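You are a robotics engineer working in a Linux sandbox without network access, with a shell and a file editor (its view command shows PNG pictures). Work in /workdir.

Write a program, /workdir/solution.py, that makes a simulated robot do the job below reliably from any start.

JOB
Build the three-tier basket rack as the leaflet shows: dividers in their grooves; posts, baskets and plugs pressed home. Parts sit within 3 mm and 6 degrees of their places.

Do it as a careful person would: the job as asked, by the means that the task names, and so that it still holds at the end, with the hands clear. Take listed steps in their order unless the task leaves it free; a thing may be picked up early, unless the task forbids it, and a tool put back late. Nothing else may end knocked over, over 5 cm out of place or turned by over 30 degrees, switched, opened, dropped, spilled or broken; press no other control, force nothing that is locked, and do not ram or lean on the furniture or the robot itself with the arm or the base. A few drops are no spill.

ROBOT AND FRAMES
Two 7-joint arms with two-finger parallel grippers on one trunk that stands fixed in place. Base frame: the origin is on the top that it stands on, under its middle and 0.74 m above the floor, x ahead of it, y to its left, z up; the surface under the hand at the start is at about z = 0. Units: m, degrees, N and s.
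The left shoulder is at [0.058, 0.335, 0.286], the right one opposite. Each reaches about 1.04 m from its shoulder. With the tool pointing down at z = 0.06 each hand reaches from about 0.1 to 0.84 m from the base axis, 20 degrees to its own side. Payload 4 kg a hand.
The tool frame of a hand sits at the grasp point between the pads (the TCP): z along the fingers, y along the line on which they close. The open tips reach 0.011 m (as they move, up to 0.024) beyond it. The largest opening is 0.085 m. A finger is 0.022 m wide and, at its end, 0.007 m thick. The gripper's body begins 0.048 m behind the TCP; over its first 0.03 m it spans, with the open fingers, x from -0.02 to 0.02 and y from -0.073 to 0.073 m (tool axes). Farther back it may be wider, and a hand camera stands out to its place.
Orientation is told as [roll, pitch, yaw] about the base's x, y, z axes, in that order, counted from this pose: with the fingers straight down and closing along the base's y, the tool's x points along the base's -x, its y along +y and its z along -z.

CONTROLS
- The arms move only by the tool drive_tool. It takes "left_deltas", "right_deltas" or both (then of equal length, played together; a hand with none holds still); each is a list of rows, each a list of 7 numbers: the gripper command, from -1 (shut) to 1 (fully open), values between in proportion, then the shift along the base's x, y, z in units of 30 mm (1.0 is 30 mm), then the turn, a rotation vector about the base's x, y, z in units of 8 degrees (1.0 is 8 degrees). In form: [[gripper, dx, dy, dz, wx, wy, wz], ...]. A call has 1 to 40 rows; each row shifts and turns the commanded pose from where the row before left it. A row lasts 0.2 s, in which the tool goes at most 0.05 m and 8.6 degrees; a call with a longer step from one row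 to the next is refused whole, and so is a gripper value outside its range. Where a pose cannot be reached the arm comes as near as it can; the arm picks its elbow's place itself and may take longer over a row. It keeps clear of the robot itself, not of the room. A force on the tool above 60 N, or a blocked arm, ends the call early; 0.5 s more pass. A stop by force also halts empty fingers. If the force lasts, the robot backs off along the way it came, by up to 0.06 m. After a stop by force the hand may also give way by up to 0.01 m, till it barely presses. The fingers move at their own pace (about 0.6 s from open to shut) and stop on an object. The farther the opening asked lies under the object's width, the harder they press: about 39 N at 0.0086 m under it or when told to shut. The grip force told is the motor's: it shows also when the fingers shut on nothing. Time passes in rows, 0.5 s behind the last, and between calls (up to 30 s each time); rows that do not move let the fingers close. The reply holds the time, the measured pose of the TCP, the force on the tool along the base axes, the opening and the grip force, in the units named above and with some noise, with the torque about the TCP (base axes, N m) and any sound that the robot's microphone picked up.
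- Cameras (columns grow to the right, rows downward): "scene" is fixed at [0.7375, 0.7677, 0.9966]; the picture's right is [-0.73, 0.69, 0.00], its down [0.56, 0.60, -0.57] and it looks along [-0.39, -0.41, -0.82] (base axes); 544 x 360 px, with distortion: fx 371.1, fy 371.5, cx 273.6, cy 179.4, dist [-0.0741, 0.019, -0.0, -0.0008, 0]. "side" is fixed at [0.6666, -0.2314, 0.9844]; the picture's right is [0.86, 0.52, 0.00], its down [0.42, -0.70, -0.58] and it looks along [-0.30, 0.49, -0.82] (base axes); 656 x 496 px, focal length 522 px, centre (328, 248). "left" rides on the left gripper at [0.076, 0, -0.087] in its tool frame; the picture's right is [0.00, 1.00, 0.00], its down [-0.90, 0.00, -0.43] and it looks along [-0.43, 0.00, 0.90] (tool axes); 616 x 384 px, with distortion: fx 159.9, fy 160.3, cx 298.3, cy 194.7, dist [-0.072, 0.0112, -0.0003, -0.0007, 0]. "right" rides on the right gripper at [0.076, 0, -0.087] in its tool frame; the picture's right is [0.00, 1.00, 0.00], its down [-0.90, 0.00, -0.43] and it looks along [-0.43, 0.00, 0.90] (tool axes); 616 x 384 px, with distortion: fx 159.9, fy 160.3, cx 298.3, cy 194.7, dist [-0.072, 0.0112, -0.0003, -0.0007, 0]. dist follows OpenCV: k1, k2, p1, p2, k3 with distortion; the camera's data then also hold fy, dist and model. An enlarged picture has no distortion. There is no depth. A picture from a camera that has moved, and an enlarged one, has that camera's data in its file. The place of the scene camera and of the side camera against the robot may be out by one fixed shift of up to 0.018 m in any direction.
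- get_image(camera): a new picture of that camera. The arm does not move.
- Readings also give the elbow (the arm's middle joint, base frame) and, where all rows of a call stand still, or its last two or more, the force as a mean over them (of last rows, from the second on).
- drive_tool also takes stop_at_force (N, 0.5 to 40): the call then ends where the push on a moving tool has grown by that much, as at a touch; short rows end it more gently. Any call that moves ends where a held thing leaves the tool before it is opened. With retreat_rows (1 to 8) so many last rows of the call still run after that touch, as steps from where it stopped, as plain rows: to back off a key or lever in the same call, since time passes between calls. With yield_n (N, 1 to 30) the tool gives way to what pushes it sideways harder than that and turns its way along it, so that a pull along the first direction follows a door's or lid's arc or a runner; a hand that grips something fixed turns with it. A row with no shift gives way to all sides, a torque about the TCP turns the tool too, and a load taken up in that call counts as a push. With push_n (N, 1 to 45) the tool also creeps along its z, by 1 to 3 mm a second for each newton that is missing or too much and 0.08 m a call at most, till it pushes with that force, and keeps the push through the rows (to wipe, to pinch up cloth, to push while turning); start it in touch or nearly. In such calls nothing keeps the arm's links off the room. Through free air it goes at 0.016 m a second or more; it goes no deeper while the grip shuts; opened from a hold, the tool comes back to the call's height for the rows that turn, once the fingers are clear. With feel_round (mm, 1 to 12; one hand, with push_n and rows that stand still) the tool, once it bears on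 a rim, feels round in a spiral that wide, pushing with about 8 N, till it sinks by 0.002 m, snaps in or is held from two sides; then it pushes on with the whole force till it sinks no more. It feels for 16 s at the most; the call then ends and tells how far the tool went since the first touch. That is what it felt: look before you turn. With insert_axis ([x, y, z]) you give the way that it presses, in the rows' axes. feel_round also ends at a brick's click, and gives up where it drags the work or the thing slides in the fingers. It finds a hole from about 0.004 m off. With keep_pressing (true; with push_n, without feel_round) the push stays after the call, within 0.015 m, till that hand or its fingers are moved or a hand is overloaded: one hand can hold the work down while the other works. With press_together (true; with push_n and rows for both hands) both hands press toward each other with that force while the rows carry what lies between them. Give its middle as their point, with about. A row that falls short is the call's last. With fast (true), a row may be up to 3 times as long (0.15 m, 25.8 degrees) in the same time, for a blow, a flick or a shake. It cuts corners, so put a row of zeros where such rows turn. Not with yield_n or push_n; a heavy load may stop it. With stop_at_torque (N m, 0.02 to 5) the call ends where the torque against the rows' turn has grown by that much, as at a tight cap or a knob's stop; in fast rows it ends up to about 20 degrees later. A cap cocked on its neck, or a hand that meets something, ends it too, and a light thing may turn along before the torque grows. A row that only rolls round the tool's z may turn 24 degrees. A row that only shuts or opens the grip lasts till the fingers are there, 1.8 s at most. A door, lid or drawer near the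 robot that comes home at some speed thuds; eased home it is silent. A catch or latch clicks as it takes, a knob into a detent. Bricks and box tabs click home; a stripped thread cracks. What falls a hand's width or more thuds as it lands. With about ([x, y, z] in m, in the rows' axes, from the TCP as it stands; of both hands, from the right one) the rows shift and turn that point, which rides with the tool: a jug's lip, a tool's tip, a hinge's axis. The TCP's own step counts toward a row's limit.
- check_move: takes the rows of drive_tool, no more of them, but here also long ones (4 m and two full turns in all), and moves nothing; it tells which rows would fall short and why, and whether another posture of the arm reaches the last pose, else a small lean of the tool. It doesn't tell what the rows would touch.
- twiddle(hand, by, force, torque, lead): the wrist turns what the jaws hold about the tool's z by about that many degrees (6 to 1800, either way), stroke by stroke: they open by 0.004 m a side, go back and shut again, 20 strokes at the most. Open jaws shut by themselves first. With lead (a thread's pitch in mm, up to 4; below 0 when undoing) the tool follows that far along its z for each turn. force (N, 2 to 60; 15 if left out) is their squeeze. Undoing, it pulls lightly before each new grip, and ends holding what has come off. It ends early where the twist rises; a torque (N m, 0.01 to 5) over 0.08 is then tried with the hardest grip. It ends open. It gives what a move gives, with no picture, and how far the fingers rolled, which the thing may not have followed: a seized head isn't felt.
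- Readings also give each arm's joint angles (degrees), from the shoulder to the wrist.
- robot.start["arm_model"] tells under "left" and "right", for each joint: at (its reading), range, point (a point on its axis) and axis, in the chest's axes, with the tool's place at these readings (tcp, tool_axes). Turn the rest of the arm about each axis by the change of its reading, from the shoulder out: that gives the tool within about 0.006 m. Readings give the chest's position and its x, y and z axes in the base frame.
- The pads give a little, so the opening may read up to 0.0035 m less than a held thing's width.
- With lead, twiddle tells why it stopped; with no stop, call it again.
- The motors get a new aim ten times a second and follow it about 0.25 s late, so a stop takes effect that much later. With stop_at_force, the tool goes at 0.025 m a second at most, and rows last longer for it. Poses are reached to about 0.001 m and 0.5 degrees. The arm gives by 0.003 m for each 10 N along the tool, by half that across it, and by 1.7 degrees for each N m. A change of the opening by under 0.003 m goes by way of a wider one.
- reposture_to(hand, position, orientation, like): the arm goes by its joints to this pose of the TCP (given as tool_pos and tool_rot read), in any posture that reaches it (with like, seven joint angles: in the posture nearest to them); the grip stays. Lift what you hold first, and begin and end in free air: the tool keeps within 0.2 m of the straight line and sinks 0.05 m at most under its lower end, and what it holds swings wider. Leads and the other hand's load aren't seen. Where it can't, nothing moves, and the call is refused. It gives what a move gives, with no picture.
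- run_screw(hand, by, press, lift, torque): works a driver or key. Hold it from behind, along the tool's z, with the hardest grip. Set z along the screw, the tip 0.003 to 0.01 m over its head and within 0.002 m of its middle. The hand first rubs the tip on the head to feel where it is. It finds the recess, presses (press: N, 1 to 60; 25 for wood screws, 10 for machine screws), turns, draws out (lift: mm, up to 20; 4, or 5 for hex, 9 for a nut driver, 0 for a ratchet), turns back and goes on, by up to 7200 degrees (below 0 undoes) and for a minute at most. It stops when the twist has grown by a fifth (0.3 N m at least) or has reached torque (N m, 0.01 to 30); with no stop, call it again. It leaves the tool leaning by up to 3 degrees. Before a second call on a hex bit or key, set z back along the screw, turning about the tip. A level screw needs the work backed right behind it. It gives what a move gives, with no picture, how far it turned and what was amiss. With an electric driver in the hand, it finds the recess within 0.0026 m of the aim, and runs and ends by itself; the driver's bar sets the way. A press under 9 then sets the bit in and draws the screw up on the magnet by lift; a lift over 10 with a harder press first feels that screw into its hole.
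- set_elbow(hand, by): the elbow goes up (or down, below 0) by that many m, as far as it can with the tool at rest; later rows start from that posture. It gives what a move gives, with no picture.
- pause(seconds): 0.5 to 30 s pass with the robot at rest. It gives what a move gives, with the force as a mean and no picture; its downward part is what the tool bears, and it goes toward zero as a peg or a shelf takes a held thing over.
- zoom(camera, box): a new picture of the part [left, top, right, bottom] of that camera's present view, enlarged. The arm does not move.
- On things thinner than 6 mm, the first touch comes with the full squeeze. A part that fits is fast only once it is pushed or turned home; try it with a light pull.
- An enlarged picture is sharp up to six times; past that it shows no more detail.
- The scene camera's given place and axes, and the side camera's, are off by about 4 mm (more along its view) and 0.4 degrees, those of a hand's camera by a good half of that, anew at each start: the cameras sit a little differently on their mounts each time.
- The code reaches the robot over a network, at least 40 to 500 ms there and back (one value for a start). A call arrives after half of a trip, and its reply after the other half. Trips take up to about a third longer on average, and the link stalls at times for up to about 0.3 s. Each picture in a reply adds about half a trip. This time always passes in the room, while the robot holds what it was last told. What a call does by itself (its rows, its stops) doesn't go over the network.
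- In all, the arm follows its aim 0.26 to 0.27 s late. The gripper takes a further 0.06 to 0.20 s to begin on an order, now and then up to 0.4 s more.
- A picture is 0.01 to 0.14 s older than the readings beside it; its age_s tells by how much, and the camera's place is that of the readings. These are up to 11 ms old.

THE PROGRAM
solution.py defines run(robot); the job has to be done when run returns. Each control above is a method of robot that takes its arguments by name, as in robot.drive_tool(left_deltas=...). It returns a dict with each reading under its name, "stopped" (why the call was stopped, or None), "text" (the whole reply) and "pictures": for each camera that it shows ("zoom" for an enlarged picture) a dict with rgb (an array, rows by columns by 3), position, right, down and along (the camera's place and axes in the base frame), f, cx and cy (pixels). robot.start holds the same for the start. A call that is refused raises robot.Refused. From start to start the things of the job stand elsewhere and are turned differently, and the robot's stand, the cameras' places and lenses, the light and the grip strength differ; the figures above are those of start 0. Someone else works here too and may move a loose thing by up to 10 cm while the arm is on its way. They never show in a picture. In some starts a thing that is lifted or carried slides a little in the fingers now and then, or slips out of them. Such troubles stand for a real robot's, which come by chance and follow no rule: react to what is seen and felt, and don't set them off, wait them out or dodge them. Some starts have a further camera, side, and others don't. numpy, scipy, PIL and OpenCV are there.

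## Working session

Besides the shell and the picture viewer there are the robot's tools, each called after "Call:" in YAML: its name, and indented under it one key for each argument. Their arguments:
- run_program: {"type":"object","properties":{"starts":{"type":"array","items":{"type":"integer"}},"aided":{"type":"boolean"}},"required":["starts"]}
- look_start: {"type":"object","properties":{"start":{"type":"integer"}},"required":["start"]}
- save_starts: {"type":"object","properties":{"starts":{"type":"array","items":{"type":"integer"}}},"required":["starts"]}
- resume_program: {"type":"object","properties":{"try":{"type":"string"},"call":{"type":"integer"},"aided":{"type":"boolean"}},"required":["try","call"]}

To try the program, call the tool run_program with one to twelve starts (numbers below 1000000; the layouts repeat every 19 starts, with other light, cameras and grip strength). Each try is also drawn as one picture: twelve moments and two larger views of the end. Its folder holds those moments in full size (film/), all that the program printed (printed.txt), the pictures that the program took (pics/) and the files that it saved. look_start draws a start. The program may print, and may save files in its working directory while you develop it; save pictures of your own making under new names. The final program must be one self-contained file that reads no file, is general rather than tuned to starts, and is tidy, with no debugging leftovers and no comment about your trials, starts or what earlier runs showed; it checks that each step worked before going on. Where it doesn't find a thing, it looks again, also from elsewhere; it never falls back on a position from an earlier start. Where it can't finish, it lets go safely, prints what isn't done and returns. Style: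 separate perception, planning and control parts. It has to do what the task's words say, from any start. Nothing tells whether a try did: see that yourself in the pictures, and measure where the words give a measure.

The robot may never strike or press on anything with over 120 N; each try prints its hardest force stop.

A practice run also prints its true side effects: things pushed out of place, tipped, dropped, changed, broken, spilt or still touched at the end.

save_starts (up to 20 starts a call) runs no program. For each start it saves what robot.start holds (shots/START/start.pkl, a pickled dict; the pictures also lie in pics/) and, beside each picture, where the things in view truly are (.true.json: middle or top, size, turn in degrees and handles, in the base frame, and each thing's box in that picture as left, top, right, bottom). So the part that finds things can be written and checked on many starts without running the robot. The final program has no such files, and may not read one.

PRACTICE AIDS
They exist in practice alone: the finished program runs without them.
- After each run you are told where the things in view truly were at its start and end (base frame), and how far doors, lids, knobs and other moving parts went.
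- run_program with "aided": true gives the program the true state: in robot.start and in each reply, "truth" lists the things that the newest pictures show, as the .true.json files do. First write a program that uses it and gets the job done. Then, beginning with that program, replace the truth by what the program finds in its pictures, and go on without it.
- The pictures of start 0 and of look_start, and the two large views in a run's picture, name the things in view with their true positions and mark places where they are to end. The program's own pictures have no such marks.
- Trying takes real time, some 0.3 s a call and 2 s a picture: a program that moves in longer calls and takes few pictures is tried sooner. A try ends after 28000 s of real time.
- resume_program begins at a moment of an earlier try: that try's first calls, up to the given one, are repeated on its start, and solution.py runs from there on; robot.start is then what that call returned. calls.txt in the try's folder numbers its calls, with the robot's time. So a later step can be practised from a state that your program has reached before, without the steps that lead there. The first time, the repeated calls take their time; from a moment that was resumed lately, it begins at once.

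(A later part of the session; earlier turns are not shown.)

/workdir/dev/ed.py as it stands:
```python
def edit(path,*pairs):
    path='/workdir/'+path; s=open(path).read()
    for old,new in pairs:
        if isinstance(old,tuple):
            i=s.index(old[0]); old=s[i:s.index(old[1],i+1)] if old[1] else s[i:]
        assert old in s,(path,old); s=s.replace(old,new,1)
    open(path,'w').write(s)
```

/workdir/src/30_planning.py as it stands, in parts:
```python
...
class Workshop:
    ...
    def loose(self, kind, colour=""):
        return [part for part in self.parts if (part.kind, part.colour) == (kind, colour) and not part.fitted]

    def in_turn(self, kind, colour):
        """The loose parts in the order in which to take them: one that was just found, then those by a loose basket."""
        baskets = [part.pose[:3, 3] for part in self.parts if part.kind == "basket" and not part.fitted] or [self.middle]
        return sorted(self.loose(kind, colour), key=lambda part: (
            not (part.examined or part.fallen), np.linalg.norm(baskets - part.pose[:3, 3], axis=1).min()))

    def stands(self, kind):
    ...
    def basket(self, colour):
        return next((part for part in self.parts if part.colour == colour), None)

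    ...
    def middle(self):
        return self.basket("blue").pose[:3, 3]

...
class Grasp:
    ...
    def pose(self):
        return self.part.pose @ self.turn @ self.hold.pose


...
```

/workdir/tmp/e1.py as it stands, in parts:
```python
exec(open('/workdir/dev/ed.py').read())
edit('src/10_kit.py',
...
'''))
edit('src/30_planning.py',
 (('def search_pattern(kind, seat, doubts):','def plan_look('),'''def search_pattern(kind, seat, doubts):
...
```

View /workdir/start0/pics/000_side.png

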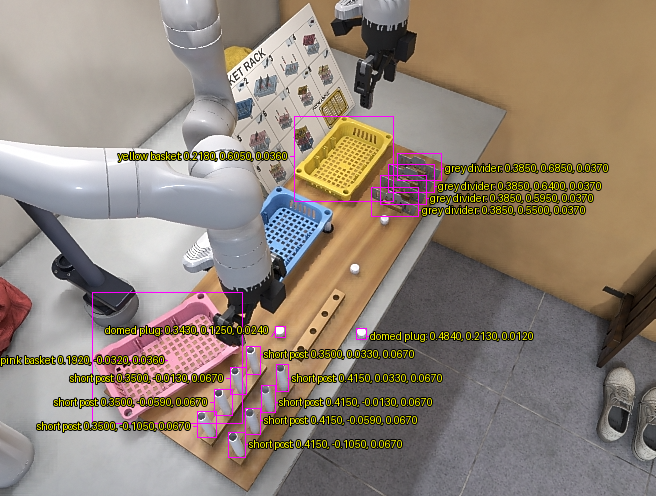

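```bash
cd /workdir && cat dev/fake.py dev/debug.py dev/drops.py dev/off.py; ls shots | head -30; ls runs/021_start39 | head; nproc
```

```text
"""dry run of the job with an ideal robot and given perception: python dev/fake.py 0,1,2"""
import sys,os,pickle,numpy as np,time,glob,json
os.makedirs('/workdir/tmp/fake',exist_ok=True); os.chdir('/workdir/tmp/fake')
SRC=''.join(open(f).read() for f in sorted(glob.glob('/workdir/src/*.py')))
exec(SRC+''.join(open('/workdir/dev/'+f).read() for f in os.environ.get('EXTRA','').split()))
class Fake:
    class Refused(Exception): pass
    def __init__(s,n):
        s.start=pickle.load(open(f'/workdir/shots/{n}/start.pkl','rb')); s.r=dict(s.start); s.r['text']=''; s.L={h:Linkage(s.start,h) for h in HANDS}
        s.q={h:np.radians(s.start[h+'_joint angles']) for h in HANDS}; s.width={h:0 for h in HANDS}; s.far=0; s.high=0; s.pics=0
    def out(s,h):
        P=s.L[h].forward(s.q[h])[0][0]
        s.r[h+'_tool_pos']=P[:3,3].round(4).tolist(); s.r[h+'_tool_rot']=Rotation.from_matrix(P[:3,:3]@FINGERS_DOWN).as_euler('xyz',degrees=True).round(1).tolist(); s.r[h+'_joint angles']=np.degrees(s.q[h]).round(1).tolist()
        if B and B[0].loaded_arm: s.far=max(s.far,P[0,3]); s.high=max(s.high,P[2,3])
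        return dict(s.r,pictures={})
    def reposture_to(s,hand,position,orientation,like):
        s.r['text']=''; s.r['stopped']=None; s.r['t']+=0.8+0.052*np.abs(np.array(like)-np.degrees(s.q[hand])).max(); s.q[hand]=np.radians(like); return s.out(hand)
    def drive_tool(s,left_deltas=None,right_deltas=None,**kw):
        h='left' if left_deltas else 'right'; rows=np.array(left_deltas or right_deltas); P=s.L[h].forward(s.q[h])[0][0]
        d=rows[:,1:4].sum(0)*0.03; s.r['stopped']=None; arm=B[0].station.arms[h]
        if kw.get('stop_at_force') in (3,4) and d[2]<0: d[2]+=0.008 if kw['stop_at_force']==4 else 0.004; s.r['stopped']='force'
        if kw.get('stop_at_force')==2.5: d*=0.75
        P[:3,3]+=d; s.q[h]=s.L[h].solve(P,near=s.q[h])[0][0]; s.r['t']+=0.2*len(rows)+0.7
        s.r['text']='heard: snap' if 'push_n' in kw else ''
        s.r[h+'_grip_width']=max(s.width[h],float(np.interp(rows[-1,0],Arm.COMMANDS,Arm.OPENINGS)))
        if rows[-1,0]>-1 and s.held.get(h): s.width[h]=0
        s.held[h]=rows[-1,0]==-1 and s.width[h]>0
        return s.out(h)
    held={}
    def zoom(s,camera,box):
        s.pics+=1; p=dict(s.start['pictures'][camera]); p['rgb']=p['rgb']*0; return dict(s.r,pictures={'zoom':p})
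B=[]
def truth(n):
    T={}
    for f in glob.glob(f'/workdir/shots/{n}/pics/*.true.json'):
        j=json.load(open(f))
        for t in (j if isinstance(j,list) else next(v for v in j.values() if isinstance(v,list))): T[t['name'],tuple(t['centre'])]=t
    return list(T.values())
def setup(n,R,plugs):
    T=truth(n); dx=0.05*(n==12)
    def tp(t):
        k=[k for k in HEIGHT if k in t['name']][0]; return level_pose(np.array(t['centre'])+(0,0,HEIGHT[k]/2),t['yaw']-90*(k=='divider'))
    def nb(s,colour,views):
        t=[t for t in T if colour in t['name']]
        if colour=='blue': s.workshop.add(Part('basket',s._calibrate(level_pose((0.218+dx,0.3,BLUE_TOP),90)),'blue',True))
        else: s.workshop.add(Part('basket',tp(t[0]) if t else level_pose((0.218+dx,0.62,0.06),90),colour))
    def note(s,kind,fits):
        P={'post':[level_pose((x+dx,y,0.1195)) for x in (.35,.415) for y in (-.105,-.059,-.013,.033)],'divider':[level_pose((.385+dx,y,.061)) for y in (.55,.595,.64,.685)],
           'plug':([tp(t) for t in T if 'plug' in t['name']]+[level_pose(p) for p in plugs])[:4]}[kind]
        rng=np.random.default_rng(n)
        for i,p in enumerate(P):
            s.workshop.add(Part(kind,p))
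            if FALL and i%2==0:
                while True:
                    q=shifted(lying(kind,BOARD)[-rng.integers(1,18)*(1 if kind=='plug' else 2) if i else -1],(rng.uniform(.12,.46),rng.uniform(-.1,.6),0))
                    if len(s.workshop.near(middle_of(kind,q),0.03 if kind=='plug' else 0.06))==1: break
                [x for x in s.workshop.parts if x.kind==kind][-1].pose=q
    globals()['search']=lambda *a,**k: []
    Scout.inspect=lambda s,kind,c,seat: seat
    def fd(s,kind,c,place,seats): print('FIND',kind); return None
    Scout.find=fd
    Scout._note_basket=nb; Scout._note=note
    Scout.confirm=lambda s,h,p: True
    Scout.measure_basket=lambda *a,**k: None
    Scout.measure_load=lambda *a,**k: None
    def cal(s,pose):
        for hand in HANDS:
            s.station.use(hand)
            for wrist, distance, slant in ((-100, 0.20, 10), (-30, 0.27, 45), (35, 0.32, 8), (100, 0.22, 30)):
                if not s.station.look(hand, transform(pose, BASKET_HULL), distance, slant, wrist=wrist): print('no calib look',hand,wrist)
        return pose
    Scout._calibrate=cal
    Matcher.best=lambda s,*a: Fit(s._pose(np.zeros(6)),1,1)
    Builder.__init__=lambda s,r,o=INIT: (o(s,r),B.insert(0,s))[0]
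    def cg(s,*a,o=CG,**k):
        t=time.time(); r=o(s,*a,**k); pass
        if V: print(f"t={R.r['t']:.0f} {r[1].part.name} {r[1].part.pose[:3,3].round(3)} {r[0]} hold {r[1].hold.cost:.2f} cost {r[1].cost:.2f} ({time.time()-t:.1f}s) far {R.far:.2f} high {R.high:.2f}"); R.far=R.high=0
        R.costs.append(f'{r[0][0]}{r[1].cost:.1f}'); return r
    Builder.choose_grasp=cg
    def gr(s,arm,grasp,o=GR):
        R.width[arm.hand]=grasp.hold.width; return o(s,arm,grasp)
    Builder.grip=gr
    def pr(s,*a,o=PR,**k): o(s,*a,**k); return 0
    Builder.press=pr
INIT,CG,PR,GR=Builder.__init__,Builder.choose_grasp,Builder.press,Builder.grip
FALL=os.environ.get('FALL')
if __name__=='__main__':
  V=len(sys.argv)>2
  for n in eval(f'[{sys.argv[1]}]'):
    R=Fake(n); R.costs=[]; B.clear(); setup(n,R,[(0.171,0.147,0.035),(0.488,-0.151,0.023),(0.323,0.308,0.035),(0.49,0.437,0.023)])
    t=time.time(); run(R); print(n,' '.join(R.costs),f"sim {R.r['t']:.0f} wall {time.time()-t:.0f} pics {R.pics} far {R.far:.2f}")


# ---------------------------------------------------------------- development only
import builtins, pickle, sys, traceback, time as _time
np.set_printoptions(suppress=True, precision=4, linewidth=200)
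_log = open('log.txt', 'w')
def log(*a): builtins.print(*a, file=_log, flush=True)
def print(*a): log('PRINT', *a); builtins.print(*a)
_call = Link.call
_n = [0]
_truth = []
_B = []
def _moved(r):
    T = r.get('truth') or []
    for t in T:
        c = np.array(t['centre']); same = [u for u in _truth if u['name'] == t['name']]
        u = min(same, key=lambda u: np.linalg.norm(c - u['centre'])) if same else None
        if u is None or np.linalg.norm(c - u['centre']) > 0.0015 or abs(t['tilt'] - u['tilt']) > 1:
            log('      TRUE', t['name'], t['centre'], 'yaw', t['yaw'], 'tilt', t['tilt']); _truth.append(t)
def ps(P): return f'{(P[:3,3]*1000).round(1)} {Rotation.from_matrix(P[:3,:3]).as_euler("xyz",degrees=True).round(1)}'
def _caller():
    names = [f.name for f in traceback.extract_stack()]
    return next((n for n in names[::-1] if n in ('_sweep', '_shots', '_examine', '_calibrate', 'confirm', 'measure_posts', '_side_view', 'measure_load', 'inspect', 'bring', 'survey') or n.startswith('x_')), names[-5])
def _logged(self, control, **a):
    _n[0] += 1
    checks, self.checks = self.checks, []
    try:
        r = _call(self, control, **a)
    except Trouble as e:
        log(f'#{_n[0]} {control} REFUSED', str(e)[:300], a); raise
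    finally:
        self.checks = checks
    if control in ('zoom', 'get_image'):
        tag = _caller()
        for k, p in r['pictures'].items():
            q = dict(p); q['readings'] = {k: v for k, v in self.readings.items() if k.startswith(('left_', 'right_', 'truth'))}; q['camera'] = a['camera']
            q['rgb'] = None; q['tag'] = tag
            if _B:
                q['mount'] = _B[0].station.cameras[a['camera']].mount.copy()
                q['parts'] = [(x.kind, x.colour, x.fitted, x.pose) for x in _B[0].workshop.parts]
                arm = _B[0].loaded_arm; q['load'] = arm and (arm.load.part.kind, arm.load.part.colour, arm.load_pose, arm.hand)
            cv2.imwrite(f'c{_n[0]:04d}.png', p['rgb'][:, :, ::-1]); pickle.dump(q, open(f'c{_n[0]:04d}.pkl', 'wb'))
        log(f'#{_n[0]} {control}', a['camera'], tag); _moved(r)
    else:
        h = a.get('hand') or ('left' if 'left_deltas' in a else 'right')
        d = ''
        if control == 'drive_tool':
            rows = np.array(a[h + '_deltas']); d = f'g={rows[-1,0]:.2f} d={(rows[:,1:4].sum(0)*30).round(1)} ' + ' '.join(f'{k[:4]}={v}' for k, v in a.items() if 'deltas' not in k and 'axis' not in k)
        if control == 'reposture_to':
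            d = f"err={((np.array(r[h+'_tool_pos'])-a['position'])*1000).round(1)} dq={np.abs(np.array(r[h+'_joint angles'])-a['like']).max():.1f}"
        log(f"#{_n[0]} t={r['t']:.1f} {h[0]} {control[:5]} {d} -> {r[h+'_tool_pos']} {r[h+'_tool_rot']} F{r[h+'_contact_force']} T{r[h+'_ft_torque']} w={r[h+'_grip_width']}", 'STOP:' + str(r['stopped'])[:90] if r['stopped'] else '')
        for l in r['text'].split('\n'):
            if not l.startswith(('t:', 'left_', 'right_', 'chest', 'stopped')) and 'allow a turn' not in l and 'as much as was asked' not in l and l.strip(): log('      >>', l[:330])
    for check in checks: check()
    return r
Link.call = _logged
def _after(owner, name, fn):
    old = getattr(owner, name) if not isinstance(owner, dict) else owner[name]
    def new(*a, **k):
        t = _time.process_time(); r = old(*a, **k); m = fn(r, *a, **k)
        if m: log(f'  @{name}', m, f'({_time.process_time() - t:.1f}s)')
        return r
    if isinstance(owner, dict): owner[name] = new
    else: setattr(owner, name, new)
_G = globals()
_after(Builder, '__init__', lambda r, s, robot: _B.append(s))
_after(_G, 'search', lambda r, v, kind, *a, **k: f'{kind} ' + ' '.join(f'{f.support:.2f}@{(middle_of(kind, f.pose)*1000).round().astype(int).tolist()}' for f in r[:10] if f.support > 0.3))
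_after(_G, 'sight_basket', lambda r, v, c, g, *a, **k: _caller() not in ('_sweep', 'survey', '_calibrate') and f'{c} ' + (f'{len(r.holes)} {ps(r.pose)} d={ps(inverse(g) @ r.pose)}' if r else 'None'))
_after(_G, 'rim_agrees', lambda r, *a: _caller() != 'survey' and str(r))
_after(_G, 'pin_down', lambda r, v, kind, pose: f'{kind} {r.support:.2f} {ps(r.pose)} mid {(middle_of(kind, r.pose) * 1000).round(1)} lean {lean_of(r.pose):.0f} from {(middle_of(kind, pose) * 1000).round()} lean {lean_of(pose):.0f}')
_after(_G, 'plan_offer', lambda r, *a: str(r and ps(r[0])))
_after(Matcher, 'best', lambda r, s, *a: _caller() != '_examine' and f'{s.kind} {r.support:.2f} {ps(r.pose)} d={ps(inverse(s._pose(np.zeros(6))) @ r.pose)} foot={((transform(r.pose, (0, 0, -HEIGHT[s.kind])) - transform(s._pose(np.zeros(6)), (0, 0, -HEIGHT[s.kind]))) * 1000).round(1)}')
def _cal(r, s, pose):
    pickle.dump({h: s.station.cameras[h].mount for h in HANDS}, open('mounts.pk', 'wb'))
    return f'{ps(r)} {[np.r_[s.station.cameras[h].mount[:3] * 1000, np.degrees(s.station.cameras[h].mount[3:])].round(2) for h in HANDS]}'
_after(Scout, '_calibrate', _cal)
_after(Scout, 'survey', lambda r, s: '\n' + '\n'.join(f'    {p.name} {ps(p.pose)}' for p in s.workshop.parts if p.kind in COUNT))
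_after(Scout, 'measure_posts', lambda r, s, b, places, *a: ' '.join('None' if p is None else str(((p - b.pose @ q)[:3, 3] * 1000).round(1)) for p, q in zip(r, places)))
_after(Builder, 'check_tier', lambda r, s, slot, *a: ps(slot.pose))
_after(Scout, 'inspect', lambda r, s, kind, c, seat: 'None' if r is None else f'{kind} off {(np.array(misplacement(kind, r, seat)) * 1000).round(1)}')
_after(Scout, 'find', lambda r, *a: 'None' if r is None else f'{r.name} {ps(r.pose)}')
_after(Scout, 'confirm', lambda r, s, h, p: f'{r} {ps(p.pose)}')
_after(Builder, 'choose_grasp', lambda r, *a, **k: f'===== {r[1].part.name} {r[1].part.pose[:3, 3]} {r[0]} hold {r[1].hold.cost:.2f} passing={r[1].hold.passing} cost {r[1].cost:.2f}')
_after(Builder, 'bring', lambda r, s, arm, base, slots: f'seat {ps(r[1])}')
_after(Builder, 'press', lambda r, *a, **k: f'height {r * 1000:.1f}')
_route = Planner.route
def _timed_route(self, *a, **k):
    t = _time.process_time(); r = _route(self, *a, **k); t = _time.process_time() - t
    if t > 2 or r is None: log(f'  @route {r and len(r)} ({t:.1f}s)')
    return r
Planner.route = _timed_route
_gone = Builder.goes_in
def _gone2(self, arm, seat, snaps):
    r = _gone(self, arm, seat, snaps)
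    log('  @entered', arm.load.part.kind, r, 'at', ((arm.load_pose - seat)[:3, 3] * 1000).round(1)); return r
Builder.goes_in = _gone2
_after(Builder, 'set_straight', lambda r, s, p, seat: ps(p.pose))
_run = run
def run(robot):
    try: _run(robot)
    except Exception: log(traceback.format_exc()); builtins.print('CRASH')


# deliberate drops, to practise the recovery
DROP = {"divider": 0.45, "post": 0.3, "basket": 0.35, "plug": 0.55}
Builder.MOST_FAILURES = 14
_rng = [None]
def _release(arm, shift):
    load = arm.load; arm.load = None
    log('  @DROP', load.part.name, 'at', (arm.pose @ load.pose)[:3, 3])
    arm.command = float(np.interp(load.hold.width + 0.02, arm.OPENINGS, arm.COMMANDS)); arm._drive(np.tile(np.r_[shift, 0, 0, 0] / 3, (3, 1)))
    arm.load = load; arm.set_opening(0)
_travel = Arm.travel
def _travel2(self, pose, posture=None):
    load = self.load
    if _rng[0] is None: _rng[0] = np.random.default_rng(int(abs(self.link.robot.start['left_tool_pos'][0]) * 1e4) + SEED)
    rng = _rng[0]
    if load and not getattr(load.part, 'seen', False) and not load.doubts and not load.hold.passing:
        load.part.seen = True
        if rng.random() < DROP[load.part.kind]:
            route = [self.posture] + self.planner.route(self.posture, posture, self.opening, load)
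            ends = np.cumsum([0] + [np.abs(b - a).max() for a, b in zip(route, route[1:])])
            u = np.clip(rng.uniform(-0.05, 1.1), 0, 1) * ends[-1]
            at = lambda u: np.array([np.interp(u, ends, column) for column in np.array(route).T])
            for e, q in zip(ends[1:], route[1:]):
                if e < u: self._reposture(self.linkage.forward(q)[0][0], q)
            if u > 0: self._reposture(self.linkage.forward(at(u))[0][0], at(u))
            ahead = self.linkage.forward(at(u + 0.12))[0][0][:3, 3] - self.pose[:3, 3]
            _release(self, ahead * (u > 0))
    return _travel(self, pose, posture)
Arm.travel = _travel2
_find = Scout.find
def _find2(self, *a):
    r = _find(self, *a)
    if r: r.seen = True
    return r
Scout.find = _find2
CAP = 1800
_advance = Builder.advance
def _advance2(self, slots):
    if self.station.link.readings['t'] > CAP: raise Hopeless('time cap')
    _advance(self, slots)
Builder.advance = _advance2
SEED = 0
"""offline helpers"""
import glob,os,pickle,sys,time
exec(''.join(open(f).read() for f in sorted(glob.glob('/workdir/src/*.py'))))
sys.path.insert(0,'/workdir/tmp'); from mont import mont
np.set_printoptions(suppress=True,precision=4,linewidth=170)
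def load(path,mounts=None):
    p=pickle.load(open(path+'.pkl','rb'))
    if p.get('rgb') is None: p['rgb']=cv2.imread(path+'.png')[:,:,::-1].copy()
    cam=p.get('camera') or p.get('hand')
    v=View(p,mounts[cam] if mounts and cam in mounts else np.zeros(6)); v.raw=p; v.name=os.path.basename(path); v.cam=cam; return v
def draw(v,pts,col=(255,0,0),im=None,s=2,px=False):
    if im is None: im=cv2.resize(v.rgb[:,:,::-1],None,fx=s,fy=s,interpolation=cv2.INTER_CUBIC)
    for u in (pts if px else v.project(pts)).reshape(-1,2):
        if np.abs(u).max()<5000: cv2.circle(im,(int((u[0]+.5)*s),int((u[1]+.5)*s)),1,col[::-1],-1)
    return im
def ps(P): return f'{(P[:3,3]*1000).round(1)} {Rotation.from_matrix(P[:3,:3]).as_euler("xyz",degrees=True).round(2)}'
def tool(v,h=None):
    R=v.raw['readings']; h=h or v.cam; r,p,y=R[h+'_tool_rot']; return tool_pose(R[h+'_tool_pos'],y,p,r),R[h+'_grip_width']
def views(run,tags=None):
    out=[]
    for d in sorted(glob.glob('/workdir/runs/'+run)):
        mp=[f for f in (d+'/mounts2.pk',d+'/mounts.pk') if os.path.exists(f)]; M=pickle.load(open(mp[0],'rb')) if mp else None
        for f in sorted(glob.glob(d+'/c*.pkl')):
            if tags and pickle.load(open(f,'rb'))['tag'] not in tags: continue
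            v=load(f[:-4],M); v.path=f[:-4]; v.tag=v.raw['tag']; v.run=d.split('start')[-1]; v.truth=v.raw['readings'].get('truth') or []
            for h in HANDS:
                T,w=tool(v,h)
                for c in hand_screens(w):
                    if h==v.cam: v.hide(transform(T,c))
            out.append(v)
    return out
def tpose(t):
    k=[k for k in HEIGHT if k in t['name']][0]; return level_pose(np.array(t['centre'])+(0,0,HEIGHT[k]/2),t['yaw']-90*(k=='divider'))
def show(v,kind,P,im=None,col=(255,0,0),s=2,n=200): return draw(v,outline(v,kind,P,n)[:,0],col,im,s)
def cropto(v,im,pts,s=2,size=(380,380),label=''):
    u=v.project(pts)*s; c=(u.min(0)+u.max(0))/2; h=max(np.ptp(u,axis=0).max()*0.6,40)
    A=np.array([[size[0]/2/h,0,size[0]/2-c[0]*size[0]/2/h],[0,size[0]/2/h,size[1]/2-c[1]*size[0]/2/h]]); o=cv2.warpAffine(im,A,size); cv2.putText(o,label,(4,14),0,0.45,(0,0,255),1); return o
def sheet(ims,cols=4):
    ims=list(ims)
    while len(ims)%cols: ims.append(ims[0]*0)
    cv2.imwrite('/workdir/tmp/m.png',np.vstack([np.hstack(ims[i:i+cols]) for i in range(0,len(ims),cols)]))
0
1
10
11
12
13
14
15
16
17
18
19
2
3
4
5
6
7
8
9
c0003.pkl
c0003.png
c0005.pkl
c0005.png
c0009.pkl
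c0009.png
c0011.pkl
c0011.png
c0014.pkl
c0014.png
2
```

```bash
cd /workdir && cat > /tmp/e.py <<'EOF'
exec(open('/workdir/dev/ed.py').read())
edit('src/30_planning.py', ('''        """The loose parts in the order in which to take them: one that was just found, then those by a loose basket."""
        baskets = [part.pose[:3, 3] for part in self.parts if part.kind == "basket" and not part.fitted] or [self.middle]
        return sorted(self.loose(kind, colour), key=lambda part: (
            not (part.examined or part.fallen), np.linalg.norm(baskets - part.pose[:3, 3], axis=1).min()))
''', '''        """The loose parts in the order in which to take them: one that was just found, then row by row from the rack
        outward, so that none is carried over another."""
        return sorted(self.loose(kind, colour), key=lambda part: (
            not (part.examined or part.fallen), np.abs(part.pose[:2, 3] - self.middle[:2]) @ (5, 1)))
'''))
EOF
python /tmp/e.py && (OMP_NUM_THREADS=1 python -u dev/fake.py 0 v > tmp/f0.txt 2>&1 & OMP_NUM_THREADS=1 python -u dev/fake.py 12 > tmp/f1.txt 2>&1; wait; cat tmp/f0.txt tmp/f1.txt); dev/build /dev/null
```

```text
t=105 divider [0.385 0.55  0.061] left hold 1.00 cost 2.66 (0.5s) far 0.00 high 0.00
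t=138 divider [0.385 0.595 0.061] left hold 1.00 cost 2.96 (0.5s) far 0.38 high 0.18
t=163 post [0.35  0.033 0.12 ] left hold 0.16 cost 1.36 (0.3s) far 0.38 high 0.15
t=188 post [ 0.35  -0.013  0.12 ] left hold 0.16 cost 1.59 (0.5s) far 0.35 high 0.22
t=218 post [ 0.35  -0.059  0.12 ] left hold 0.48 cost 2.28 (0.7s) far 0.35 high 0.22
t=246 post [ 0.35  -0.105  0.12 ] left hold 1.04 cost 2.74 (1.1s) far 0.35 high 0.22
t=278 pink basket [ 0.192 -0.032  0.06 ] left hold 0.00 cost 1.53 (0.2s) far 0.36 high 0.22
t=336 divider [0.385 0.64  0.061] left hold 0.72 cost 2.15 (0.4s) far 0.33 high 0.24
t=366 post [0.415 0.033 0.12 ] left hold 0.16 cost 1.36 (0.3s) far 0.38 high 0.25
t=391 post [ 0.415 -0.013  0.12 ] left hold 0.16 cost 1.48 (0.4s) far 0.41 high 0.32
t=416 post [ 0.415 -0.059  0.12 ] left hold 0.16 cost 1.62 (0.8s) far 0.41 high 0.32
t=444 post [ 0.415 -0.105  0.12 ] left hold 0.16 cost 1.95 (0.8s) far 0.41 high 0.32
t=474 yellow basket [0.218 0.605 0.06 ] left hold 0.00 cost 0.95 (0.3s) far 0.41 high 0.32
t=534 divider [0.385 0.685 0.061] left hold 0.00 cost 1.26 (0.3s) far 0.33 high 0.41
t=570 plug [0.171 0.147 0.035] left hold 2.08 cost 3.08 (0.6s) far 0.39 high 0.36
t=600 plug [0.343 0.125 0.036] left hold 0.00 cost 0.87 (0.3s) far 0.28 high 0.36
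t=628 plug [0.484 0.213 0.024] left hold 0.00 cost 0.71 (0.8s) far 0.34 high 0.36
t=652 plug [ 0.488 -0.151  0.023] left hold 0.83 cost 2.10 (1.8s) far 0.48 high 0.36
The rack is built.
0 l2.7 l3.0 l1.4 l1.6 l2.3 l2.7 l1.5 l2.1 l1.4 l1.5 l1.6 l2.0 l0.9 l1.3 l3.1 l0.9 l0.7 l2.1 sim 686 wall 16 pics 34 far 0.49
The rack is built.
12 l1.9 l2.1 l1.3 l1.5 l1.9 l2.4 l1.1 l1.6 l1.4 l1.6 l1.7 l1.8 l1.1 l1.5 l2.9 l2.2 l2.7 l1.2 sim 679 wall 18 pics 34 far 0.50
2417 solution.py
```

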